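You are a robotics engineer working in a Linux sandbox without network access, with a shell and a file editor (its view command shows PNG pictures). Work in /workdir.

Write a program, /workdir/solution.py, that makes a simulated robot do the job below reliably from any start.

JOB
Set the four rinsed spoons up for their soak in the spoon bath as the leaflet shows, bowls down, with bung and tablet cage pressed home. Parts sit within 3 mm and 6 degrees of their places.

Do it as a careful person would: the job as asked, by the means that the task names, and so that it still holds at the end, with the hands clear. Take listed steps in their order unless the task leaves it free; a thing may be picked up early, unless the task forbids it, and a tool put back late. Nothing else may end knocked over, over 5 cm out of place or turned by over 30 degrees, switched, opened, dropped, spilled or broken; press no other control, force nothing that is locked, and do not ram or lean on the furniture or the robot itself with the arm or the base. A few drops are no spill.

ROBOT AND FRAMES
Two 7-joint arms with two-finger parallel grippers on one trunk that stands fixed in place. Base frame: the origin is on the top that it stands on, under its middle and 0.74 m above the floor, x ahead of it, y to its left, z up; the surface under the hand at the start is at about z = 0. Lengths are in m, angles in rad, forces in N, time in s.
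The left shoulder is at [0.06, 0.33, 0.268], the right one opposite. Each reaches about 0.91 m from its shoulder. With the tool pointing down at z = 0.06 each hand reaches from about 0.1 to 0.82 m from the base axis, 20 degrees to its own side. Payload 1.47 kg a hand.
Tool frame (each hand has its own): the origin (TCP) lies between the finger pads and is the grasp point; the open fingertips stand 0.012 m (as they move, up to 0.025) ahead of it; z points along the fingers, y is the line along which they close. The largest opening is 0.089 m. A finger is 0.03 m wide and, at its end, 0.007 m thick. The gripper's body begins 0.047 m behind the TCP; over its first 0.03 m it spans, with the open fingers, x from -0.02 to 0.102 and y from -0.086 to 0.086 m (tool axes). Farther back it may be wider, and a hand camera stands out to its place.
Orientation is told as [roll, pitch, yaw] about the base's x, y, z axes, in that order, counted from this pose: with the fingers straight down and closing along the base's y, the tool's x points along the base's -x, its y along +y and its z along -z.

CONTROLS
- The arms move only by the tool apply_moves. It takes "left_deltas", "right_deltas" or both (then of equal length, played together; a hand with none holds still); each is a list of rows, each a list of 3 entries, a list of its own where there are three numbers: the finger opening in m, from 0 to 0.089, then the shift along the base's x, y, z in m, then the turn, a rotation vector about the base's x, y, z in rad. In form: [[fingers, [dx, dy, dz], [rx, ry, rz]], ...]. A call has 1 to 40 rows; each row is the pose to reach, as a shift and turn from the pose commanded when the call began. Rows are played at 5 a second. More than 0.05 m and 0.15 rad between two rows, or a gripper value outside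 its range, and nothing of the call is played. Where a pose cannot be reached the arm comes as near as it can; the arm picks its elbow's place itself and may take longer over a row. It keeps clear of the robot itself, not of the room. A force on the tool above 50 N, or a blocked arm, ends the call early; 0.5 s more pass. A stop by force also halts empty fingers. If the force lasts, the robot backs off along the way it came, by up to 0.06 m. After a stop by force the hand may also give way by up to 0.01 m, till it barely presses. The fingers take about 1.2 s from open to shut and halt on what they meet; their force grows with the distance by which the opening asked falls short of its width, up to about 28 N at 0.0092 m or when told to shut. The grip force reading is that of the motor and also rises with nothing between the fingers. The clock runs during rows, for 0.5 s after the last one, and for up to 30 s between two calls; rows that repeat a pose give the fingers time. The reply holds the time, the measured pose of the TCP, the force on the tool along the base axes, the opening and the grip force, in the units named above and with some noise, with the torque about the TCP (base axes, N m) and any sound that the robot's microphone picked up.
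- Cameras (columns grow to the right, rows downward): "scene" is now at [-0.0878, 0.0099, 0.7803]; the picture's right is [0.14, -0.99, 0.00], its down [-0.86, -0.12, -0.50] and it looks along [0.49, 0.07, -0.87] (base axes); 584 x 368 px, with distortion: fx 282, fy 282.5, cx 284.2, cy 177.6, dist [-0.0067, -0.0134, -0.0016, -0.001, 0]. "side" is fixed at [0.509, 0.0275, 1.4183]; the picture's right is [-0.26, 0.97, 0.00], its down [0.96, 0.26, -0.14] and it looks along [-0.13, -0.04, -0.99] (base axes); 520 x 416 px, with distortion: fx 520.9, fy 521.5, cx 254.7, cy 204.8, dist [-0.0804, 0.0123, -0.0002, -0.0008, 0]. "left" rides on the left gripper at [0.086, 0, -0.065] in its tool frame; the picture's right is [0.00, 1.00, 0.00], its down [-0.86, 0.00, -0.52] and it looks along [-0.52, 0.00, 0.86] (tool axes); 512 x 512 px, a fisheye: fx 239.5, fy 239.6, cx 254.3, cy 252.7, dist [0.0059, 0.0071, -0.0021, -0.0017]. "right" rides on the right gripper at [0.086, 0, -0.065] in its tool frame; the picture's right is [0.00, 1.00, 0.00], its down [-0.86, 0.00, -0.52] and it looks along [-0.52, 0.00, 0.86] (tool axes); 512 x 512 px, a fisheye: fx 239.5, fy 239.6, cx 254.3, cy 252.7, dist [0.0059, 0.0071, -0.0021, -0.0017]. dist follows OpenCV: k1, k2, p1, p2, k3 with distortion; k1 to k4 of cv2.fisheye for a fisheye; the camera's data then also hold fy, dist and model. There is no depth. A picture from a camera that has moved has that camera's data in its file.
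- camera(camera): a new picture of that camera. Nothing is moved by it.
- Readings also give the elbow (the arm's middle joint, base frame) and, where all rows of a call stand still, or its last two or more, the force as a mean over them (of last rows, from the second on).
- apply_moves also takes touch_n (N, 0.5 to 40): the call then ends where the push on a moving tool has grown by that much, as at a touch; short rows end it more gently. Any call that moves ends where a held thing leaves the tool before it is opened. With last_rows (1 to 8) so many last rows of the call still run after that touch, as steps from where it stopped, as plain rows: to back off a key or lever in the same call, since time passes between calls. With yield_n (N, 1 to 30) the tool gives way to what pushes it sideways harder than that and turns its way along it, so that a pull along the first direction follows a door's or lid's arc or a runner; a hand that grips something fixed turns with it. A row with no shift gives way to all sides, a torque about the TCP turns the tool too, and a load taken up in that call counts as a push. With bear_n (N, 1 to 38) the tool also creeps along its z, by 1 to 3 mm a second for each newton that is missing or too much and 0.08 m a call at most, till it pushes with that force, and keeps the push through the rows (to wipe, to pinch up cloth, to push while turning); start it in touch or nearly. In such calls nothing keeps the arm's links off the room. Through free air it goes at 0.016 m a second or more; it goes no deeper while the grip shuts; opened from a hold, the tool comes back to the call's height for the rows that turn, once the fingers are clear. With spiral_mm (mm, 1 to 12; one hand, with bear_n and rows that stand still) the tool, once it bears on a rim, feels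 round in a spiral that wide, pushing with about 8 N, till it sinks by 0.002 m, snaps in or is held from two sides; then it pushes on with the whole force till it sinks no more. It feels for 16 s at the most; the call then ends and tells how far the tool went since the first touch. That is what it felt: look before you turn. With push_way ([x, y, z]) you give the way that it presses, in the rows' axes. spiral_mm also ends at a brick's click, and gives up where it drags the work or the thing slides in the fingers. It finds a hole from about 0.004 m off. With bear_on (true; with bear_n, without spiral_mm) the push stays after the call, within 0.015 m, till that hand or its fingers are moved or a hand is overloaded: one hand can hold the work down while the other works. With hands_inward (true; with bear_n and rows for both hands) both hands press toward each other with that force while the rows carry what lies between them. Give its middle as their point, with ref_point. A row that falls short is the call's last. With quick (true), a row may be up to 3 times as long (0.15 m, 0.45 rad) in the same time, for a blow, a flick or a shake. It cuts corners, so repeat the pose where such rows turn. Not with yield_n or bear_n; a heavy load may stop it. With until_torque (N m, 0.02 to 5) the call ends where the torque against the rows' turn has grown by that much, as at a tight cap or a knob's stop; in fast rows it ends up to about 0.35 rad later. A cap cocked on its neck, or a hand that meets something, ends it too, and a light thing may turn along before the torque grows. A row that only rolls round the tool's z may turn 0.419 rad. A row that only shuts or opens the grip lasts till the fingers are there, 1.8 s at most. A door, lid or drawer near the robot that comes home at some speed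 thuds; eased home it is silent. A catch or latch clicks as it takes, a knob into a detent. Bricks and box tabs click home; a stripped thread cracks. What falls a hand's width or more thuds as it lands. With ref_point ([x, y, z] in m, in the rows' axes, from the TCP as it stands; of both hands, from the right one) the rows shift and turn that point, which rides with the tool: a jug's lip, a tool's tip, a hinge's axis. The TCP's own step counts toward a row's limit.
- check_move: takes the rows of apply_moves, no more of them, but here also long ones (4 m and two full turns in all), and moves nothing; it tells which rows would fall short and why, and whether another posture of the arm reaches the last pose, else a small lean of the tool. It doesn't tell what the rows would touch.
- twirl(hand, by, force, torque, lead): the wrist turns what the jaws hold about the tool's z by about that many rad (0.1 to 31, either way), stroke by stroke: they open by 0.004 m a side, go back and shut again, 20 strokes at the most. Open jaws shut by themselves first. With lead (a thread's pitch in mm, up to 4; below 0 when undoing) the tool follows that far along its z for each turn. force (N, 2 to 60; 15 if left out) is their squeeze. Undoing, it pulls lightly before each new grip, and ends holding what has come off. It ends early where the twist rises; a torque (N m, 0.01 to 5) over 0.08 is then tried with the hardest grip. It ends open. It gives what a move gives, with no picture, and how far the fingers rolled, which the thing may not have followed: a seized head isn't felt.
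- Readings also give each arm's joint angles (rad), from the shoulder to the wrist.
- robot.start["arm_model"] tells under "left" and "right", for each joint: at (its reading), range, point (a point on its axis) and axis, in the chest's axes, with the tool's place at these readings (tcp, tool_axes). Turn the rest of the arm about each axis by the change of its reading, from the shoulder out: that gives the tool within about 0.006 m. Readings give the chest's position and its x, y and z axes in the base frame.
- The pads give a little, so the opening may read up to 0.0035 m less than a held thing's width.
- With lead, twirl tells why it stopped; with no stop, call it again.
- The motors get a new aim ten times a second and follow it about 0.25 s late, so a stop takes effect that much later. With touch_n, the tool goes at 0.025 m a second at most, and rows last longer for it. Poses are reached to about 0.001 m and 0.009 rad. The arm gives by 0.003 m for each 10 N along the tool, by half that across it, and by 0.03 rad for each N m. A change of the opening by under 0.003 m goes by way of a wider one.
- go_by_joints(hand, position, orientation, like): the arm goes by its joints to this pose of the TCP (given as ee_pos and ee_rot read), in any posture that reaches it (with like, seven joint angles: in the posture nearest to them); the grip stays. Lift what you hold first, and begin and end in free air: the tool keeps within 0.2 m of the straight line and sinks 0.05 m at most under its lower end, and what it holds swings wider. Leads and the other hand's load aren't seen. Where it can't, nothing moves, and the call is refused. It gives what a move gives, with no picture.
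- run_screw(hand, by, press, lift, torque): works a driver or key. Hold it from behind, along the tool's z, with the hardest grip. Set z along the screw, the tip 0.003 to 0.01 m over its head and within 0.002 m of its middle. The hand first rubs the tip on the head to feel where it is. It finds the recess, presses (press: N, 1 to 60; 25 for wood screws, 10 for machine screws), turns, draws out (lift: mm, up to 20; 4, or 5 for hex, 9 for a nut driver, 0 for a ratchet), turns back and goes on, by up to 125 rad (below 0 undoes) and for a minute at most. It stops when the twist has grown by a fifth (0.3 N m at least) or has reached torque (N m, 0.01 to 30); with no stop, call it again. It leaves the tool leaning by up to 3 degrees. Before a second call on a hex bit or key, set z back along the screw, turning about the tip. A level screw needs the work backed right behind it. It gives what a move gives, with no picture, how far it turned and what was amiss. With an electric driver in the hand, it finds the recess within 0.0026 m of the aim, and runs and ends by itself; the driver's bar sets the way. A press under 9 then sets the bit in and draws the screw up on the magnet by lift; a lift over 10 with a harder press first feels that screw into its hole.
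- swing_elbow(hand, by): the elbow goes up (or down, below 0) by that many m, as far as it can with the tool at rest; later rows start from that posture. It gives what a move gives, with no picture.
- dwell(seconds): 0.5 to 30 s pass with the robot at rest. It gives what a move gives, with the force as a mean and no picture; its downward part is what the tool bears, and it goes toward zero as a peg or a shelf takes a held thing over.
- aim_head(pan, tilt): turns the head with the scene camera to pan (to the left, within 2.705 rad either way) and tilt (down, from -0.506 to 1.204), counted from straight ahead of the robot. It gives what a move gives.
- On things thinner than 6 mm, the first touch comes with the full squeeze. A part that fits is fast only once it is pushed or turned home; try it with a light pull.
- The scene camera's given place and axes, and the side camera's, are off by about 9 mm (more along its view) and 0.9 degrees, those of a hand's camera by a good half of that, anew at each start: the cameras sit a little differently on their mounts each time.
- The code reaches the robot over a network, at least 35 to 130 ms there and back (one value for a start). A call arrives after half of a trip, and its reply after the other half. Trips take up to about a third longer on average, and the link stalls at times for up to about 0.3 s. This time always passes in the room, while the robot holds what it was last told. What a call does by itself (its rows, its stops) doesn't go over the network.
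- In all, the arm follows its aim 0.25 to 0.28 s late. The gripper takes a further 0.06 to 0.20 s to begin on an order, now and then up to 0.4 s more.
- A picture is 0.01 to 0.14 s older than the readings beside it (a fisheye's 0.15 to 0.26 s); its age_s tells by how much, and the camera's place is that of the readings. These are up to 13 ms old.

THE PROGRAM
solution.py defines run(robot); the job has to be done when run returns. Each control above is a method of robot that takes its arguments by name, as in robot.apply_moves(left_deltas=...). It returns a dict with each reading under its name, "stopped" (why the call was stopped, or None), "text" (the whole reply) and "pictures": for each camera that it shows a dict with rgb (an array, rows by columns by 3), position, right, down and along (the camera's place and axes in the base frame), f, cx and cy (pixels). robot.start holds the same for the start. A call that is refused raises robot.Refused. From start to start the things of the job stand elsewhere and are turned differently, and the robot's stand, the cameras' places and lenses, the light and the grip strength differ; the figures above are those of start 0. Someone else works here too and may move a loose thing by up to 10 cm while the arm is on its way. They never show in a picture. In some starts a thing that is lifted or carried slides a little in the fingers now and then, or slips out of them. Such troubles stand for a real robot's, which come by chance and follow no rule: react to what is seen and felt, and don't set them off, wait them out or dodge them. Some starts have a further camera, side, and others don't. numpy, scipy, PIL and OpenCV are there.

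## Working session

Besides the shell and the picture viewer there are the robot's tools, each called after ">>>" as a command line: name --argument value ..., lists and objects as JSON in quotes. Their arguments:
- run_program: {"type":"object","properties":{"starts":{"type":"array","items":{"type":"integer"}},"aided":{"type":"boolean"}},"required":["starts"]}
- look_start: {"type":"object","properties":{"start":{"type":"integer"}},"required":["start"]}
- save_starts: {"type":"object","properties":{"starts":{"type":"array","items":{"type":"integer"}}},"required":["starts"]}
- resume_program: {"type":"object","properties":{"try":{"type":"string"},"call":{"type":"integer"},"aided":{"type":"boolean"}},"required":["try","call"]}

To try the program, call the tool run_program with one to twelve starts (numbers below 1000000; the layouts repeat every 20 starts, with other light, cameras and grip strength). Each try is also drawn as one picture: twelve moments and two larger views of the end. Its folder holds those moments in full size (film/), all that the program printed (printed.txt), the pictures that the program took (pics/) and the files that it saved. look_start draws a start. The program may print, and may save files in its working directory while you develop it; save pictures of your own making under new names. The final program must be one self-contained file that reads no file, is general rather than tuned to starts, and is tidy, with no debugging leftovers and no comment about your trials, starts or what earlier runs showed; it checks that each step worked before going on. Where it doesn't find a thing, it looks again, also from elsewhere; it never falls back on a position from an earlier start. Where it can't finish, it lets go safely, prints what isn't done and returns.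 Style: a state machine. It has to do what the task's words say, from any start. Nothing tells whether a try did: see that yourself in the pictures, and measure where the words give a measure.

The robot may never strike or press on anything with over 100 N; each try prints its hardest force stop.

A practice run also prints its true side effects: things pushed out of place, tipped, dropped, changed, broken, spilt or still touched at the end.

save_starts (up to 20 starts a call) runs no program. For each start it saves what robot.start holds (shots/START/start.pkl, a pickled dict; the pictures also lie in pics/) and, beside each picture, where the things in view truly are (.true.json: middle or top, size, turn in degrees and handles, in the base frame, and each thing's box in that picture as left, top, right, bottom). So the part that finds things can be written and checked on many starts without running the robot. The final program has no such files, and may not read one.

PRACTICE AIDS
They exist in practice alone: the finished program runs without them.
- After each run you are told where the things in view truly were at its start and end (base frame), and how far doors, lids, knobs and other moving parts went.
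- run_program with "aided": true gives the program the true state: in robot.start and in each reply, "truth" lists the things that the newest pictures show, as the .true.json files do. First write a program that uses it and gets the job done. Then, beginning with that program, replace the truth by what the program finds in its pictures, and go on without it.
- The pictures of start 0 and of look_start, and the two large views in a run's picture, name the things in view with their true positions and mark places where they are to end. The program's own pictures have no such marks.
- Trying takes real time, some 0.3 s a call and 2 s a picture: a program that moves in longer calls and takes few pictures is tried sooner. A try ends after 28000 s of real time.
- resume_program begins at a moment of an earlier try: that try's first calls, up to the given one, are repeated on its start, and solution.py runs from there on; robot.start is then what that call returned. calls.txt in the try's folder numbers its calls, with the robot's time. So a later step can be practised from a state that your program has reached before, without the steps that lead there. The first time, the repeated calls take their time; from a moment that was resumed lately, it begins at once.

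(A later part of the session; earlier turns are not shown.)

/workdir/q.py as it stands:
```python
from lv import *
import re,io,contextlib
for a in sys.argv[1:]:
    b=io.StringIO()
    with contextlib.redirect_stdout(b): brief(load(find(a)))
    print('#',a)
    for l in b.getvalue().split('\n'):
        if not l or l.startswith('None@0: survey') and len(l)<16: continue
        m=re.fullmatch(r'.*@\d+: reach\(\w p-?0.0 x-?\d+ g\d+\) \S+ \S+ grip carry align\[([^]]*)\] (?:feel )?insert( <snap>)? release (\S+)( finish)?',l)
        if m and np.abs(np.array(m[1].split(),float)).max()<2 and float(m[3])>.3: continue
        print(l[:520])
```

>>> run_program --starts '[100,101,102,103,104,106,107,109,111,114,116,117]'

```text
start 100: the program ran to its end; ended at 609 s after 485 calls; force stops 0; side effects: none; picture: runs/031_start100/film.png
truly, at the start (base frame, m): spoon bath middle [0.282, 0.022, 0.026], turned -107.0 degrees; sterilising tablet middle [0.466, -0.031, 0.007], turned -120.0 degrees; blue comb middle [0.334, 0.18, 0.021], turned 0.0 degrees; white comb middle [0.334, 0.225, 0.021], turned 0.0 degrees; steel weight bar middle [0.367, 0.308, 0.019], turned -15.0 degrees; white dosing spoon middle [0.334, -0.208, 0.034], turned 0.0 degrees; brown dosing spoon middle [0.334, -0.318, 0.034], turned 0.0 degrees; brown dosing spoon middle [0.334, -0.152, 0.034], turned 0.0 degrees; red dosing spoon middle [0.334, -0.263, 0.034], turned 0.0 degrees; drain bung middle [0.515, -0.162, 0.008], turned 136.0 degrees; tablet cage middle [0.591, 0.337, 0.009], turned 83.0 degrees; handle board middle [0.449, 0.435, 0.089], turned 0.0 degrees; green bottle cap middle [0.286, 0.38, 0.008], turned 90.0 degrees; short divider middle [0.449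, 0.475, 0.037], turned 0.0 degrees; spoon soak leaflet middle [0.669, 0.04, 0.133], turned -93.0 degrees; yellow bottle cap middle [0.214, 0.38, 0.008], turned 90.0 degrees
truly, at the end (base frame, m): spoon bath middle [0.282, 0.021, 0.026], turned -107.0 degrees; sterilising tablet middle [0.28, 0.072, 0.013], turned 178.0 degrees; blue comb middle [0.315, 0.011, 0.023], turned -107.0 degrees; white comb middle [0.219, 0.04, 0.023], turned -107.0 degrees; steel weight bar middle [0.266, 0.025, 0.05], turned -107.0 degrees; white dosing spoon middle [0.302, 0.088, 0.036], turned -17.0 degrees; brown dosing spoon middle [0.276, -0.003, 0.036], turned -17.0 degrees; brown dosing spoon middle [0.289, 0.043, 0.036], turned -17.0 degrees; red dosing spoon middle [0.262, -0.047, 0.036], turned -17.0 degrees; drain bung middle [0.276, -0.029, 0.015], turned 51.0 degrees; tablet cage middle [0.281, 0.072, 0.015], turned 74.0 degrees; handle board middle [0.449, 0.435, 0.089], turned 0.0 degrees; yellow bottle cap middle [0.286, 0.52, 0.008], turned 90.0 degrees; green bottle cap middle [0.286, 0.45, 0.008], turned 90.0 degrees; short divider middle [0.449, 0.515, 0.037], turned 0.0 degrees; short divider middle [0.449, 0.475, 0.037], turned 0.0 degrees
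truly, parts that move: red gift box left lid wing turns from 90 (shut) to 0 (open) degrees: 0 at the start, 0 to 0 on the way, 0 at the end; red gift box lid turns from 90 (shut) to 0 (open) degrees: -0 at the start, -0 to -0 on the way, -0 at the end; red gift box left back ear turns from 90 (shut) to 0 (open) degrees: 0 at the start, 0 to 0 on the way, 0 at the end; red gift box back wall turns from 90 (shut) to 0 (open) degrees: -0 at the start, -0 to -0 on the way, -0 at the end; red gift box lid flap turns from 90 (shut) to 0 (open) degrees: 0 at the start, 0 to 0 on the way, 0 at the end; red gift box left side turns from 90 (shut) to 0 (open) degrees: 0 at the start, 0 to 0 on the way, 0 at the end
Done: all parts are in the bath.

start 101: the program ran to its end; ended at 641 s after 484 calls; force stops 0; side effects: none; picture: runs/031_start101/film.png
truly, at the start (base frame, m): spoon bath middle [0.221, -0.045, 0.026], turned 9.0 degrees; sterilising tablet middle [0.486, 0.14, 0.007], turned -98.0 degrees; blue comb middle [0.334, 0.13, 0.021], turned 0.0 degrees; white comb middle [0.334, 0.175, 0.021], turned 0.0 degrees; steel weight bar middle [0.31, 0.255, 0.019], turned 5.0 degrees; white dosing spoon middle [0.334, -0.257, 0.034], turned 0.0 degrees; brown dosing spoon middle [0.334, -0.367, 0.034], turned 0.0 degrees; brown dosing spoon middle [0.334, -0.202, 0.034], turned 0.0 degrees; red dosing spoon middle [0.334, -0.312, 0.034], turned 0.0 degrees; drain bung middle [0.465, -0.32, 0.008], turned 30.0 degrees; tablet cage middle [0.486, -0.081, 0.009], turned -166.0 degrees; spoon soak leaflet middle [0.666, -0.047, 0.133], turned -90.0 degrees; handle board middle [0.449, 0.385, 0.089], turned 0.0 degrees; green bottle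 cap middle [0.286, 0.33, 0.008], turned 90.0 degrees; red gift box left lid wing middle [0.32, -0.505, 0.002], turned to 0.0 degrees (shut 90.0, open 0.0); yellow bottle cap middle [0.214, 0.33, 0.008], turned 90.0 degrees
truly, at the end (base frame, m): spoon bath middle [0.222, -0.045, 0.026], turned 8.0 degrees; sterilising tablet middle [0.177, -0.068, 0.013], turned -111.0 degrees; blue comb middle [0.216, -0.011, 0.023], turned 8.0 degrees; white comb middle [0.232, -0.11, 0.023], turned 8.0 degrees; steel weight bar middle [0.224, -0.061, 0.05], turned 8.0 degrees; white dosing spoon middle [0.153, -0.055, 0.036], turned 99.0 degrees; brown dosing spoon middle [0.244, -0.042, 0.036], turned 98.0 degrees; brown dosing spoon middle [0.198, -0.049, 0.036], turned 98.0 degrees; red dosing spoon middle [0.291, -0.035, 0.036], turned 98.0 degrees; drain bung middle [0.27, -0.029, 0.015], turned 38.0 degrees; tablet cage middle [0.176, -0.068, 0.015], turned -172.0 degrees; handle board middle [0.449, 0.385, 0.089], turned 0.0 degrees; yellow bottle cap middle [0.286, 0.47, 0.008], turned 90.0 degrees; short divider middle [0.449, 0.465, 0.037], turned 0.0 degrees; wooden bottle carrier middle [0.354, 0.62, 0.031], turned -90.0 degrees; red gift box left lid wing middle [0.32, -0.505, 0.002], turned to 0.0 degrees (shut 90.0, open 0.0)
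truly, parts that move: red gift box left lid wing turns from 90 (shut) to 0 (open) degrees: 0 at the start, 0 to 0 on the way, 0 at the end; red gift box left back ear turns from 90 (shut) to 0 (open) degrees: 0 at the start, 0 to 0 on the way, 0 at the end; red gift box lid turns from 90 (shut) to 0 (open) degrees: -0 at the start, -0 to -0 on the way, -0 at the end; red gift box back wall turns from 90 (shut) to 0 (open) degrees: -0 at the start, -0 to -0 on the way, -0 at the end; red gift box lid flap turns from 90 (shut) to 0 (open) degrees: 0 at the start, 0 to 0 on the way, 0 at the end; red gift box left side turns from 90 (shut) to 0 (open) degrees: 0 at the start, 0 to 0 on the way, 0 at the end
Done: all parts are in the bath.

start 102: the program ran to its end; ended at 640 s after 551 calls; force stops 0; side effects: none; picture: runs/031_start102/film.png
truly, at the start (base frame, m): spoon bath middle [0.233, 0.065, 0.026], turned 94.0 degrees; sterilising tablet middle [0.47, 0.387, 0.007], turned -79.0 degrees; blue comb middle [0.361, 0.207, 0.017], turned 4.0 degrees; white comb middle [0.334, 0.275, 0.021], turned 0.0 degrees; steel weight bar middle [0.334, 0.32, 0.023], turned 0.0 degrees; white dosing spoon middle [0.334, -0.157, 0.034], turned 0.0 degrees; brown dosing spoon middle [0.334, -0.267, 0.034], turned 0.0 degrees; brown dosing spoon middle [0.334, -0.102, 0.034], turned 0.0 degrees; red dosing spoon middle [0.334, -0.212, 0.034], turned 0.0 degrees; drain bung middle [0.489, -0.08, 0.008], turned 4.0 degrees; tablet cage middle [0.367, 0.422, 0.009], turned 168.0 degrees; handle board middle [0.449, 0.485, 0.089], turned 0.0 degrees; spoon soak leaflet middle [0.678, 0.05, 0.133], turned -90.0 degrees; short divider middle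 [0.449, 0.525, 0.037], turned 0.0 degrees; short divider middle [0.449, 0.565, 0.037], turned 0.0 degrees; green bottle cap middle [0.286, 0.43, 0.008], turned 90.0 degrees
truly, at the end (base frame, m): spoon bath middle [0.233, 0.066, 0.026], turned 95.0 degrees; sterilising tablet middle [0.252, 0.019, 0.013], turned -74.0 degrees; blue comb middle [0.199, 0.063, 0.023], turned -85.0 degrees; white comb middle [0.299, 0.07, 0.023], turned -85.0 degrees; steel weight bar middle [0.249, 0.067, 0.05], turned -86.0 degrees; white dosing spoon middle [0.239, -0.004, 0.036], turned -176.0 degrees; brown dosing spoon middle [0.232, 0.089, 0.036], turned -176.0 degrees; brown dosing spoon middle [0.235, 0.042, 0.036], turned -175.0 degrees; red dosing spoon middle [0.228, 0.136, 0.036], turned -175.0 degrees; drain bung middle [0.22, 0.115, 0.015], turned -171.0 degrees; tablet cage middle [0.253, 0.019, 0.015], turned 94.0 degrees; handle board middle [0.449, 0.485, 0.089], turned 0.0 degrees; green bottle cap middle [0.286, 0.5, 0.008], turned 90.0 degrees; short divider middle [0.449, 0.525, 0.037], turned 0.0 degrees; green bottle cap middle [0.286, 0.43, 0.008], turned 90.0 degrees; yellow bottle cap middle [0.286, 0.57, 0.008], turned 90.0 degrees
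truly, parts that move: red gift box lid turns from 90 (shut) to 0 (open) degrees: -0 at the start, -0 to -0 on the way, -0 at the end; red gift box back wall turns from 90 (shut) to 0 (open) degrees: -0 at the start, -0 to -0 on the way, -0 at the end; red gift box left lid wing turns from 90 (shut) to 0 (open) degrees: 0 at the start, 0 to 0 on the way, 0 at the end; red gift box lid flap turns from 90 (shut) to 0 (open) degrees: 0 at the start, 0 to 0 on the way, 0 at the end; red gift box left back ear turns from 90 (shut) to 0 (open) degrees: 0 at the start, 0 to 0 on the way, 0 at the end; red gift box left side turns from 90 (shut) to 0 (open) degrees: 0 at the start, 0 to 0 on the way, 0 at the end; red gift box left front ear turns from 90 (shut) to 0 (open) degrees: -0 at the start, -0 to -0 on the way, -0 at the end
Done: all parts are in the bath.

start 103: the program ran to its end; ended at 614 s after 515 calls; force stops 0; side effects: none; picture: runs/031_start103/film.png
truly, at the start (base frame, m): spoon bath middle [0.249, 0.03, 0.026], turned -92.0 degrees; sterilising tablet middle [0.402, -0.057, 0.007], turned -11.0 degrees; blue comb middle [0.284, 0.18, 0.021], turned 0.0 degrees; white comb middle [0.284, 0.225, 0.021], turned 0.0 degrees; steel weight bar middle [0.289, 0.306, 0.019], turned 8.0 degrees; white dosing spoon middle [0.284, -0.208, 0.034], turned 0.0 degrees; brown dosing spoon middle [0.284, -0.318, 0.034], turned 0.0 degrees; brown dosing spoon middle [0.284, -0.152, 0.034], turned 0.0 degrees; red dosing spoon middle [0.284, -0.263, 0.034], turned 0.0 degrees; drain bung middle [0.136, -0.164, 0.008], turned -11.0 degrees; tablet cage middle [0.543, 0.332, 0.009], turned -28.0 degrees; handle board middle [0.399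, 0.435, 0.089], turned 0.0 degrees; short divider middle [0.399, 0.475, 0.037], turned 0.0 degrees; short divider middle [0.399, 0.515, 0.037], turned 0.0 degrees; green bottle cap middle [0.236, 0.38, 0.008], turned 90.0 degrees; spoon soak leaflet middle [0.613, -0.008, 0.133], turned -93.0 degrees
truly, at the end (base frame, m): spoon bath middle [0.249, 0.031, 0.026], turned -92.0 degrees; sterilising tablet middle [0.234, 0.079, 0.013], turned -81.0 degrees; blue comb middle [0.283, 0.03, 0.023], turned -92.0 degrees; white comb middle [0.183, 0.033, 0.023], turned -92.0 degrees; steel weight bar middle [0.233, 0.031, 0.05], turned -92.0 degrees; white dosing spoon middle [0.251, 0.101, 0.036], turned -2.0 degrees; brown dosing spoon middle [0.247, 0.008, 0.036], turned -2.0 degrees; brown dosing spoon middle [0.25, 0.055, 0.036], turned -2.0 degrees; red dosing spoon middle [0.246, -0.04, 0.036], turned -2.0 degrees; drain bung middle [0.256, -0.019, 0.015], turned -35.0 degrees; tablet cage middle [0.235, 0.08, 0.015], turned -92.0 degrees; handle board middle [0.399, 0.435, 0.089], turned 0.0 degrees; short divider middle [0.399, 0.515, 0.037], turned 0.0 degrees; short divider middle [0.399, 0.475, 0.037], turned 0.0 degrees; yellow bottle cap middle [0.236, 0.52, 0.008], turned 90.0 degrees; gift box leaflet middle [0.513, -0.59, 0.133], turned -90.0 degrees
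truly, parts that move: red gift box left lid wing turns from 90 (shut) to 0 (open) degrees: 0 at the start, 0 to 0 on the way, 0 at the end; red gift box lid turns from 90 (shut) to 0 (open) degrees: -0 at the start, -0 to -0 on the way, -0 at the end; red gift box lid flap turns from 90 (shut) to 0 (open) degrees: 0 at the start, 0 to 0 on the way, 0 at the end; red gift box left back ear turns from 90 (shut) to 0 (open) degrees: 0 at the start, 0 to 0 on the way, 0 at the end; red gift box left side turns from 90 (shut) to 0 (open) degrees: 0 at the start, 0 to 0 on the way, 0 at the end; red gift box left front ear turns from 90 (shut) to 0 (open) degrees: -0 at the start, -0 to -0 on the way, -0 at the end
Done: all parts are in the bath.

start 104: the program ran to its end; ended at 991 s after 726 calls; force stops 0; side effects: none; picture: runs/031_start104/film.png
truly, at the start (base frame, m): spoon bath middle [0.208, 0.02, 0.026], turned 17.0 degrees; sterilising tablet middle [0.321, 0.395, 0.007], turned 143.0 degrees; blue comb middle [0.284, 0.18, 0.021], turned 0.0 degrees; white comb middle [0.284, 0.225, 0.021], turned 0.0 degrees; steel weight bar middle [0.284, 0.27, 0.023], turned 0.0 degrees; white dosing spoon middle [0.284, -0.207, 0.034], turned 0.0 degrees; brown dosing spoon middle [0.284, -0.317, 0.034], turned 0.0 degrees; brown dosing spoon middle [0.284, -0.152, 0.034], turned 0.0 degrees; red dosing spoon middle [0.284, -0.262, 0.034], turned 0.0 degrees; drain bung middle [0.488, -0.209, 0.008], turned 79.0 degrees; tablet cage middle [0.384, 0.091, 0.009], turned -88.0 degrees; spoon soak leaflet middle [0.606, 0.036, 0.133], turned -90.0 degrees; handle board middle [0.399, 0.435, 0.089], turned 0.0 degrees; short divider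 middle [0.399, 0.475, 0.037], turned 0.0 degrees; green bottle cap middle [0.236, 0.38, 0.008], turned 90.0 degrees; short divider middle [0.399, 0.515, 0.037], turned 0.0 degrees
truly, at the end (base frame, m): spoon bath middle [0.209, 0.019, 0.026], turned 17.0 degrees; sterilising tablet middle [0.168, -0.01, 0.013], turned -111.0 degrees; blue comb middle [0.2, 0.052, 0.023], turned 17.0 degrees; white comb middle [0.228, -0.044, 0.023], turned 17.0 degrees; steel weight bar middle [0.214, 0.004, 0.05], turned 17.0 degrees; white dosing spoon middle [0.143, -0.001, 0.036], turned 107.0 degrees; brown dosing spoon middle [0.231, 0.026, 0.036], turned 106.0 degrees; brown dosing spoon middle [0.186, 0.013, 0.036], turned 106.0 degrees; red dosing spoon middle [0.277, 0.04, 0.036], turned 107.0 degrees; drain bung middle [0.254, 0.042, 0.015], turned -105.0 degrees; tablet cage middle [0.167, -0.01, 0.015], turned 17.0 degrees; handle board middle [0.399, 0.435, 0.089], turned 0.0 degrees; short divider middle [0.399, 0.515, 0.037], turned 0.0 degrees; short divider middle [0.399, 0.475, 0.037], turned 0.0 degrees; yellow bottle cap middle [0.236, 0.52, 0.008], turned 90.0 degrees; gift box leaflet middle [0.513, -0.59, 0.133], turned -90.0 degrees
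truly, parts that move: red gift box left lid wing turns from 90 (shut) to 0 (open) degrees: 0 at the start, 0 to 0 on the way, 0 at the end; red gift box lid turns from 90 (shut) to 0 (open) degrees: -0 at the start, -0 to -0 on the way, -0 at the end; red gift box lid flap turns from 90 (shut) to 0 (open) degrees: 0 at the start, 0 to 0 on the way, 0 at the end; red gift box left back ear turns from 90 (shut) to 0 (open) degrees: 0 at the start, 0 to 0 on the way, 0 at the end; red gift box left side turns from 90 (shut) to 0 (open) degrees: 0 at the start, 0 to 0 on the way, 0 at the end
Done: all parts are in the bath.

start 106: the program ran to its end; ended at 636 s after 532 calls; force stops 0; side effects: none; picture: runs/031_start106/film.png
truly, at the start (base frame, m): spoon bath middle [0.218, 0.032, 0.026], turned 104.0 degrees; sterilising tablet middle [0.411, -0.053, 0.007], turned -41.0 degrees; blue comb middle [0.284, 0.18, 0.021], turned 0.0 degrees; white comb middle [0.284, 0.225, 0.021], turned 0.0 degrees; steel weight bar middle [0.285, 0.318, 0.019], turned 13.0 degrees; white dosing spoon middle [0.284, -0.207, 0.034], turned 0.0 degrees; brown dosing spoon middle [0.284, -0.317, 0.034], turned 0.0 degrees; brown dosing spoon middle [0.284, -0.152, 0.034], turned 0.0 degrees; red dosing spoon middle [0.284, -0.262, 0.034], turned 0.0 degrees; drain bung middle [0.466, -0.337, 0.008], turned -68.0 degrees; tablet cage middle [0.479, 0.32, 0.009], turned -35.0 degrees; spoon soak leaflet middle [0.606, -0.094, 0.133], turned -92.0 degrees; handle board middle [0.399, 0.435, 0.089], turned 0.0 degrees; short divider middle [0.399, 0.475, 0.037], turned 0.0 degrees; green bottle cap middle [0.236, 0.38, 0.008], turned 90.0 degrees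; short divider middle [0.399, 0.515, 0.037], turned 0.0 degrees
truly, at the end (base frame, m): spoon bath middle [0.219, 0.031, 0.026], turned 104.0 degrees; sterilising tablet middle [0.246, -0.012, 0.013], turned -72.0 degrees; blue comb middle [0.186, 0.023, 0.023], turned -76.0 degrees; white comb middle [0.282, 0.047, 0.023], turned -76.0 degrees; steel weight bar middle [0.234, 0.036, 0.05], turned -75.0 degrees; white dosing spoon middle [0.236, -0.038, 0.036], turned -166.0 degrees; brown dosing spoon middle [0.213, 0.053, 0.036], turned -166.0 degrees; brown dosing spoon middle [0.225, 0.008, 0.036], turned -166.0 degrees; red dosing spoon middle [0.201, 0.098, 0.036], turned -166.0 degrees; drain bung middle [0.197, 0.077, 0.015], turned -77.0 degrees; tablet cage middle [0.246, -0.012, 0.015], turned -77.0 degrees; handle board middle [0.399, 0.435, 0.089], turned 0.0 degrees; short divider middle [0.399, 0.515, 0.037], turned 0.0 degrees; short divider middle [0.399, 0.475, 0.037], turned 0.0 degrees; yellow bottle cap middle [0.236, 0.52, 0.008], turned 90.0 degrees; gift box leaflet middle [0.513, -0.59, 0.133], turned -90.0 degrees
truly, parts that move: red gift box left lid wing turns from 90 (shut) to 0 (open) degrees: 0 at the start, 0 to 0 on the way, 0 at the end; red gift box lid turns from 90 (shut) to 0 (open) degrees: -0 at the start, -0 to -0 on the way, -0 at the end; red gift box lid flap turns from 90 (shut) to 0 (open) degrees: 0 at the start, 0 to 0 on the way, 0 at the end; red gift box left back ear turns from 90 (shut) to 0 (open) degrees: 0 at the start, 0 to 0 on the way, 0 at the end; red gift box left side turns from 90 (shut) to 0 (open) degrees: 0 at the start, 0 to 0 on the way, 0 at the end
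Done: all parts are in the bath.

start 107: the program ran to its end; ended at 1403 s after 1113 calls; force stops 0; side effects: none; picture: runs/031_start107/film.png
truly, at the start (base frame, m): spoon bath middle [0.24, 0.034, 0.026], turned -83.0 degrees; sterilising tablet middle [0.466, 0.342, 0.007], turned -44.0 degrees; blue comb middle [0.284, 0.18, 0.021], turned 0.0 degrees; white comb middle [0.284, 0.225, 0.021], turned 0.0 degrees; steel weight bar middle [0.284, 0.27, 0.023], turned 0.0 degrees; white dosing spoon middle [0.284, -0.207, 0.034], turned 0.0 degrees; brown dosing spoon middle [0.284, -0.317, 0.034], turned 0.0 degrees; brown dosing spoon middle [0.284, -0.152, 0.034], turned 0.0 degrees; red dosing spoon middle [0.284, -0.262, 0.034], turned 0.0 degrees; drain bung middle [0.412, -0.216, 0.008], turned 30.0 degrees; tablet cage middle [0.137, 0.207, 0.009], turned -55.0 degrees; handle board middle [0.399, 0.435, 0.089], turned 0.0 degrees; short divider middle [0.399, 0.475, 0.037], turned 0.0 degrees; short divider middle [0.399, 0.515, 0.037], turned 0.0 degrees; spoon soak leaflet middle [0.601, -0.052, 0.133], turned -88.0 degrees; green bottle cap middle [0.236, 0.38, 0.008], turned 90.0 degrees
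truly, at the end (base frame, m): spoon bath middle [0.24, 0.032, 0.026], turned -83.0 degrees; sterilising tablet middle [0.218, 0.077, 0.013], turned -36.0 degrees; blue comb middle [0.274, 0.036, 0.023], turned -83.0 degrees; white comb middle [0.175, 0.025, 0.023], turned -83.0 degrees; steel weight bar middle [0.224, 0.03, 0.05], turned -83.0 degrees; white dosing spoon middle [0.231, 0.102, 0.036], turned 7.0 degrees; brown dosing spoon middle [0.242, 0.009, 0.036], turned 7.0 degrees; brown dosing spoon middle [0.239, 0.055, 0.036], turned 7.0 degrees; red dosing spoon middle [0.249, -0.038, 0.036], turned 7.0 degrees; drain bung middle [0.255, -0.017, 0.015], turned 127.0 degrees; tablet cage middle [0.218, 0.077, 0.015], turned -84.0 degrees; handle board middle [0.399, 0.435, 0.089], turned 0.0 degrees; short divider middle [0.399, 0.515, 0.037], turned 0.0 degrees; short divider middle [0.399, 0.475, 0.037], turned 0.0 degrees; yellow bottle cap middle [0.236, 0.52, 0.008], turned 90.0 degrees; gift box leaflet middle [0.513, -0.59, 0.133], turned -90.0 degrees
truly, parts that move: red gift box left lid wing turns from 90 (shut) to 0 (open) degrees: 0 at the start, 0 to 0 on the way, 0 at the end; red gift box lid turns from 90 (shut) to 0 (open) degrees: -0 at the start, -0 to -0 on the way, -0 at the end; red gift box lid flap turns from 90 (shut) to 0 (open) degrees: 0 at the start, 0 to 0 on the way, 0 at the end; red gift box left back ear turns from 90 (shut) to 0 (open) degrees: 0 at the start, 0 to 0 on the way, 0 at the end; red gift box left side turns from 90 (shut) to 0 (open) degrees: 0 at the start, 0 to 0 on the way, 0 at the end
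Done: all parts are in the bath.

start 109: the program ran to its end; ended at 947 s after 698 calls; force stops 0; side effects: none; picture: runs/031_start109/film.png
truly, at the start (base frame, m): spoon bath middle [0.252, 0.026, 0.026], turned -97.0 degrees; sterilising tablet middle [0.469, 0.019, 0.007], turned -79.0 degrees; blue comb middle [0.284, 0.18, 0.021], turned 0.0 degrees; white comb middle [0.284, 0.225, 0.021], turned 0.0 degrees; steel weight bar middle [0.287, 0.315, 0.019], turned 14.0 degrees; white dosing spoon middle [0.284, -0.207, 0.034], turned 0.0 degrees; brown dosing spoon middle [0.284, -0.317, 0.034], turned 0.0 degrees; brown dosing spoon middle [0.284, -0.152, 0.034], turned 0.0 degrees; red dosing spoon middle [0.284, -0.262, 0.034], turned 0.0 degrees; drain bung middle [0.406, -0.037, 0.008], turned 128.0 degrees; tablet cage middle [0.429, 0.22, 0.009], turned 6.0 degrees; handle board middle [0.399, 0.435, 0.089], turned 0.0 degrees; spoon soak leaflet middle [0.611, 0.113, 0.133], turned -91.0 degrees; short divider middle [0.399, 0.475, 0.037], turned 0.0 degrees; green bottle cap middle [0.236, 0.38, 0.008], turned 90.0 degrees; short divider middle [0.399, 0.515, 0.037], turned 0.0 degrees
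truly, at the end (base frame, m): spoon bath middle [0.251, 0.026, 0.026], turned -97.0 degrees; sterilising tablet middle [0.241, 0.075, 0.013], turned -153.0 degrees; blue comb middle [0.286, 0.022, 0.023], turned -97.0 degrees; white comb middle [0.186, 0.034, 0.023], turned -97.0 degrees; steel weight bar middle [0.235, 0.027, 0.05], turned -97.0 degrees; white dosing spoon middle [0.26, 0.096, 0.036], turned -7.0 degrees; brown dosing spoon middle [0.248, 0.003, 0.036], turned -7.0 degrees; brown dosing spoon middle [0.255, 0.05, 0.036], turned -7.0 degrees; red dosing spoon middle [0.242, -0.044, 0.036], turned -6.0 degrees; drain bung middle [0.254, -0.025, 0.015], turned 167.0 degrees; tablet cage middle [0.241, 0.075, 0.015], turned 84.0 degrees; handle board middle [0.399, 0.435, 0.089], turned 0.0 degrees; short divider middle [0.399, 0.515, 0.037], turned 0.0 degrees; short divider middle [0.399, 0.475, 0.037], turned 0.0 degrees; yellow bottle cap middle [0.236, 0.52, 0.008], turned 90.0 degrees; gift box leaflet middle [0.513, -0.59, 0.133], turned -90.0 degrees
truly, parts that move: red gift box left lid wing turns from 90 (shut) to 0 (open) degrees: 0 at the start, 0 to 0 on the way, 0 at the end; red gift box lid turns from 90 (shut) to 0 (open) degrees: -0 at the start, -0 to -0 on the way, -0 at the end; red gift box lid flap turns from 90 (shut) to 0 (open) degrees: 0 at the start, 0 to 0 on the way, 0 at the end; red gift box left back ear turns from 90 (shut) to 0 (open) degrees: 0 at the start, 0 to 0 on the way, 0 at the end; red gift box left side turns from 90 (shut) to 0 (open) degrees: 0 at the start, 0 to 0 on the way, 0 at the end; red gift box back wall turns from 90 (shut) to 0 (open) degrees: -0 at the start, -0 to -0 on the way, -0 at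 the end
Done: all parts are in the bath.

start 111: the program ran to its end; ended at 874 s after 614 calls; force stops 0; side effects: none; picture: runs/031_start111/film.png
truly, at the start (base frame, m): spoon bath middle [0.235, 0.072, 0.026], turned 84.0 degrees; sterilising tablet middle [0.411, 0.399, 0.007], turned -164.0 degrees; blue comb middle [0.334, 0.23, 0.021], turned 0.0 degrees; white comb middle [0.334, 0.275, 0.021], turned 0.0 degrees; steel weight bar middle [0.241, 0.339, 0.019], turned 11.0 degrees; white dosing spoon middle [0.334, -0.158, 0.034], turned 0.0 degrees; brown dosing spoon middle [0.334, -0.268, 0.034], turned 0.0 degrees; brown dosing spoon middle [0.334, -0.102, 0.034], turned 0.0 degrees; red dosing spoon middle [0.334, -0.213, 0.034], turned 0.0 degrees; drain bung middle [0.503, 0.05, 0.008], turned -57.0 degrees; tablet cage middle [0.43, 0.101, 0.009], turned -90.0 degrees; handle board middle [0.449, 0.485, 0.089], turned 0.0 degrees; green bottle cap middle [0.286, 0.43, 0.008], turned 90.0 degrees; yellow bottle cap middle [0.214, 0.43, 0.008], turned 90.0 degrees; short divider middle [0.449, 0.525, 0.037], turned 0.0 degrees; spoon soak leaflet middle [0.678, 0.05, 0.133], turned -90.0 degrees
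truly, at the end (base frame, m): spoon bath middle [0.235, 0.073, 0.026], turned 84.0 degrees; sterilising tablet middle [0.247, 0.025, 0.013], turned -170.0 degrees; blue comb middle [0.201, 0.076, 0.023], turned -95.0 degrees; white comb middle [0.3, 0.067, 0.023], turned -96.0 degrees; steel weight bar middle [0.25, 0.071, 0.05], turned -96.0 degrees; white dosing spoon middle [0.229, 0.003, 0.036], turned 174.0 degrees; brown dosing spoon middle [0.237, 0.097, 0.036], turned 174.0 degrees; brown dosing spoon middle [0.233, 0.05, 0.036], turned 174.0 degrees; red dosing spoon middle [0.242, 0.143, 0.036], turned 174.0 degrees; drain bung middle [0.231, 0.124, 0.015], turned -95.0 degrees; tablet cage middle [0.246, 0.024, 0.015], turned -94.0 degrees; handle board middle [0.449, 0.485, 0.089], turned 0.0 degrees; green bottle cap middle [0.286, 0.5, 0.008], turned 90.0 degrees; short divider middle [0.449, 0.525, 0.037], turned 0.0 degrees; green bottle cap middle [0.286, 0.43, 0.008], turned 90.0 degrees; yellow bottle cap middle [0.286, 0.57, 0.008], turned 90.0 degrees
truly, parts that move: red gift box lid turns from 90 (shut) to 0 (open) degrees: -0 at the start, -0 to -0 on the way, -0 at the end; red gift box back wall turns from 90 (shut) to 0 (open) degrees: -0 at the start, -0 to -0 on the way, -0 at the end; red gift box left lid wing turns from 90 (shut) to 0 (open) degrees: 0 at the start, 0 to 0 on the way, 0 at the end; red gift box lid flap turns from 90 (shut) to 0 (open) degrees: 0 at the start, 0 to 0 on the way, 0 at the end; red gift box left back ear turns from 90 (shut) to 0 (open) degrees: 0 at the start, 0 to 0 on the way, 0 at the end; red gift box left side turns from 90 (shut) to 0 (open) degrees: 0 at the start, 0 to 0 on the way, 0 at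 the end; red gift box left front ear turns from 90 (shut) to 0 (open) degrees: -0 at the start, -0 to -0 on the way, -0 at the end
Done: all parts are in the bath.

start 114: the program ran to its end; ended at 589 s after 471 calls; force stops 0; side effects: none; picture: runs/031_start114/film.png
truly, at the start (base frame, m): spoon bath middle [0.344, 0.046, 0.026], turned -92.0 degrees; sterilising tablet middle [0.339, 0.197, 0.007], turned -179.0 degrees; blue comb middle [0.284, 0.23, 0.021], turned 0.0 degrees; white comb middle [0.284, 0.275, 0.021], turned 0.0 degrees; steel weight bar middle [0.247, 0.365, 0.019], turned 6.0 degrees; white dosing spoon middle [0.284, -0.157, 0.034], turned 0.0 degrees; brown dosing spoon middle [0.284, -0.267, 0.034], turned 0.0 degrees; brown dosing spoon middle [0.284, -0.102, 0.034], turned 0.0 degrees; red dosing spoon middle [0.284, -0.212, 0.034], turned 0.0 degrees; drain bung middle [0.476, -0.146, 0.008], turned 3.0 degrees; tablet cage middle [0.397, 0.361, 0.009], turned -56.0 degrees; spoon soak leaflet middle [0.62, 0.162, 0.133], turned -92.0 degrees; handle board middle [0.399, 0.485, 0.089], turned 0.0 degrees; green bottle cap middle [0.236, 0.43, 0.008], turned 90.0 degrees; short divider middle [0.399, 0.525, 0.037], turned 0.0 degrees; yellow bottle cap middle [0.164, 0.43, 0.008], turned 90.0 degrees
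truly, at the end (base frame, m): spoon bath middle [0.343, 0.045, 0.026], turned -92.0 degrees; sterilising tablet middle [0.33, 0.094, 0.013], turned 156.0 degrees; blue comb middle [0.378, 0.044, 0.023], turned -92.0 degrees; white comb middle [0.278, 0.048, 0.023], turned -92.0 degrees; steel weight bar middle [0.327, 0.047, 0.05], turned -92.0 degrees; white dosing spoon middle [0.346, 0.115, 0.036], turned -2.0 degrees; brown dosing spoon middle [0.343, 0.021, 0.036], turned -2.0 degrees; brown dosing spoon middle [0.345, 0.069, 0.036], turned -2.0 degrees; red dosing spoon middle [0.34, -0.024, 0.036], turned -2.0 degrees; drain bung middle [0.351, -0.005, 0.015], turned 23.0 degrees; tablet cage middle [0.329, 0.094, 0.015], turned -93.0 degrees; handle board middle [0.399, 0.485, 0.089], turned 0.0 degrees; short divider middle [0.399, 0.525, 0.037], turned 0.0 degrees; short divider middle [0.399, 0.565, 0.037], turned 0.0 degrees; gift box leaflet middle [0.513, -0.54, 0.133], turned -90.0 degrees; green bottle cap middle [0.236, 0.5, 0.008], turned 90.0 degrees
truly, parts that move: red gift box lid turns from 90 (shut) to 0 (open) degrees: -0 at the start, -0 to -0 on the way, -0 at the end; red gift box lid flap turns from 90 (shut) to 0 (open) degrees: 0 at the start, 0 to 0 on the way, 0 at the end; red gift box left lid wing turns from 90 (shut) to 0 (open) degrees: 0 at the start, 0 to 0 on the way, 0 at the end; red gift box back wall turns from 90 (shut) to 0 (open) degrees: -0 at the start, -0 to -0 on the way, -0 at the end; red gift box left back ear turns from 90 (shut) to 0 (open) degrees: 0 at the start, 0 to 0 on the way, 0 at the end; red gift box left side turns from 90 (shut) to 0 (open) degrees: 0 at the start, 0 to 0 on the way, 0 at the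 end
Done: all parts are in the bath.

start 116: the program ran to its end; ended at 828 s after 611 calls; force stops 0; side effects: none; picture: runs/031_start116/film.png
truly, at the start (base frame, m): spoon bath middle [0.261, 0.025, 0.026], turned -174.0 degrees; sterilising tablet middle [0.458, 0.056, 0.007], turned 63.0 degrees; blue comb middle [0.294, 0.18, 0.021], turned 0.0 degrees; white comb middle [0.284, 0.225, 0.021], turned 0.0 degrees; steel weight bar middle [0.228, 0.312, 0.019], turned 0.0 degrees; white dosing spoon middle [0.284, -0.207, 0.034], turned 0.0 degrees; brown dosing spoon middle [0.284, -0.317, 0.034], turned 0.0 degrees; brown dosing spoon middle [0.284, -0.152, 0.034], turned 0.0 degrees; red dosing spoon middle [0.284, -0.262, 0.034], turned 0.0 degrees; drain bung middle [0.478, -0.081, 0.008], turned -71.0 degrees; tablet cage middle [0.488, 0.34, 0.009], turned -118.0 degrees; handle board middle [0.399, 0.435, 0.089], turned 0.0 degrees; short divider middle [0.399, 0.475, 0.037], turned 0.0 degrees; green bottle cap middle [0.236, 0.38, 0.008], turned 90.0 degrees; spoon soak leaflet middle [0.608, -0.022, 0.133], turned -90.0 degrees; short divider middle [0.399, 0.515, 0.037], turned 0.0 degrees
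truly, at the end (base frame, m): spoon bath middle [0.258, 0.031, 0.026], turned -178.0 degrees; sterilising tablet middle [0.305, 0.049, 0.013], turned 43.0 degrees; blue comb middle [0.26, -0.003, 0.023], turned 3.0 degrees; white comb middle [0.255, 0.097, 0.023], turned 3.0 degrees; steel weight bar middle [0.257, 0.047, 0.05], turned 3.0 degrees; white dosing spoon middle [0.328, 0.035, 0.036], turned -87.0 degrees; brown dosing spoon middle [0.236, 0.029, 0.036], turned -87.0 degrees; brown dosing spoon middle [0.282, 0.032, 0.036], turned -87.0 degrees; red dosing spoon middle [0.188, 0.026, 0.036], turned -87.0 degrees; drain bung middle [0.208, 0.02, 0.015], turned -61.0 degrees; tablet cage middle [0.305, 0.049, 0.015], turned -178.0 degrees; handle board middle [0.399, 0.435, 0.089], turned 0.0 degrees; short divider middle [0.399, 0.515, 0.037], turned 0.0 degrees; short divider middle [0.399, 0.475, 0.037], turned 0.0 degrees; yellow bottle cap middle [0.236, 0.52, 0.008], turned 90.0 degrees; gift box leaflet middle [0.513, -0.59, 0.133], turned -90.0 degrees
truly, parts that move: red gift box left lid wing turns from 90 (shut) to 0 (open) degrees: 0 at the start, 0 to 0 on the way, 0 at the end; red gift box lid turns from 90 (shut) to 0 (open) degrees: -0 at the start, -0 to -0 on the way, -0 at the end; red gift box lid flap turns from 90 (shut) to 0 (open) degrees: 0 at the start, 0 to 0 on the way, 0 at the end; red gift box left back ear turns from 90 (shut) to 0 (open) degrees: 0 at the start, 0 to 0 on the way, 0 at the end; red gift box left side turns from 90 (shut) to 0 (open) degrees: 0 at the start, 0 to 0 on the way, 0 at the end
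Done: all parts are in the bath.

start 117: the program ran to its end; ended at 647 s after 513 calls; force stops 0; side effects: none; picture: runs/031_start117/film.png
truly, at the start (base frame, m): spoon bath middle [0.265, 0.032, 0.026], turned -87.0 degrees; sterilising tablet middle [0.472, -0.097, 0.007], turned 83.0 degrees; blue comb middle [0.284, 0.18, 0.021], turned 0.0 degrees; white comb middle [0.284, 0.225, 0.021], turned 0.0 degrees; steel weight bar middle [0.242, 0.301, 0.019], turned 18.0 degrees; white dosing spoon middle [0.284, -0.208, 0.034], turned 0.0 degrees; brown dosing spoon middle [0.284, -0.318, 0.034], turned 0.0 degrees; brown dosing spoon middle [0.284, -0.152, 0.034], turned 0.0 degrees; red dosing spoon middle [0.284, -0.263, 0.034], turned 0.0 degrees; drain bung middle [0.194, -0.128, 0.008], turned 107.0 degrees; tablet cage middle [0.474, 0.195, 0.009], turned -163.0 degrees; handle board middle [0.399, 0.435, 0.089], turned 0.0 degrees; spoon soak leaflet middle [0.624, -0.026, 0.133], turned -91.0 degrees; short divider middle [0.399, 0.475, 0.037], turned 0.0 degrees; green bottle cap middle [0.236, 0.38, 0.008], turned 90.0 degrees; short divider middle [0.399, 0.515, 0.037], turned 0.0 degrees
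truly, at the end (base frame, m): spoon bath middle [0.265, 0.032, 0.026], turned -87.0 degrees; sterilising tablet middle [0.248, 0.079, 0.013], turned 109.0 degrees; blue comb middle [0.299, 0.034, 0.023], turned -87.0 degrees; white comb middle [0.199, 0.028, 0.023], turned -87.0 degrees; steel weight bar middle [0.25, 0.032, 0.05], turned -87.0 degrees; white dosing spoon middle [0.261, 0.101, 0.036], turned 3.0 degrees; brown dosing spoon middle [0.267, 0.009, 0.036], turned 3.0 degrees; brown dosing spoon middle [0.265, 0.056, 0.036], turned 4.0 degrees; red dosing spoon middle [0.27, -0.039, 0.036], turned 3.0 degrees; drain bung middle [0.277, -0.017, 0.015], turned 110.0 degrees; tablet cage middle [0.247, 0.079, 0.015], turned 93.0 degrees; handle board middle [0.399, 0.435, 0.089], turned 0.0 degrees; short divider middle [0.399, 0.515, 0.037], turned 0.0 degrees; short divider middle [0.399, 0.475, 0.037], turned 0.0 degrees; yellow bottle cap middle [0.236, 0.52, 0.008], turned 90.0 degrees; gift box leaflet middle [0.513, -0.59, 0.133], turned -90.0 degrees
truly, parts that move: red gift box left lid wing turns from 90 (shut) to 0 (open) degrees: 0 at the start, 0 to 0 on the way, 0 at the end; red gift box lid turns from 90 (shut) to 0 (open) degrees: -0 at the start, -0 to -0 on the way, -0 at the end; red gift box lid flap turns from 90 (shut) to 0 (open) degrees: 0 at the start, 0 to 0 on the way, 0 at the end; red gift box left back ear turns from 90 (shut) to 0 (open) degrees: 0 at the start, 0 to 0 on the way, 0 at the end; red gift box left side turns from 90 (shut) to 0 (open) degrees: 0 at the start, 0 to 0 on the way, 0 at the end
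Done: all parts are in the bath.
```

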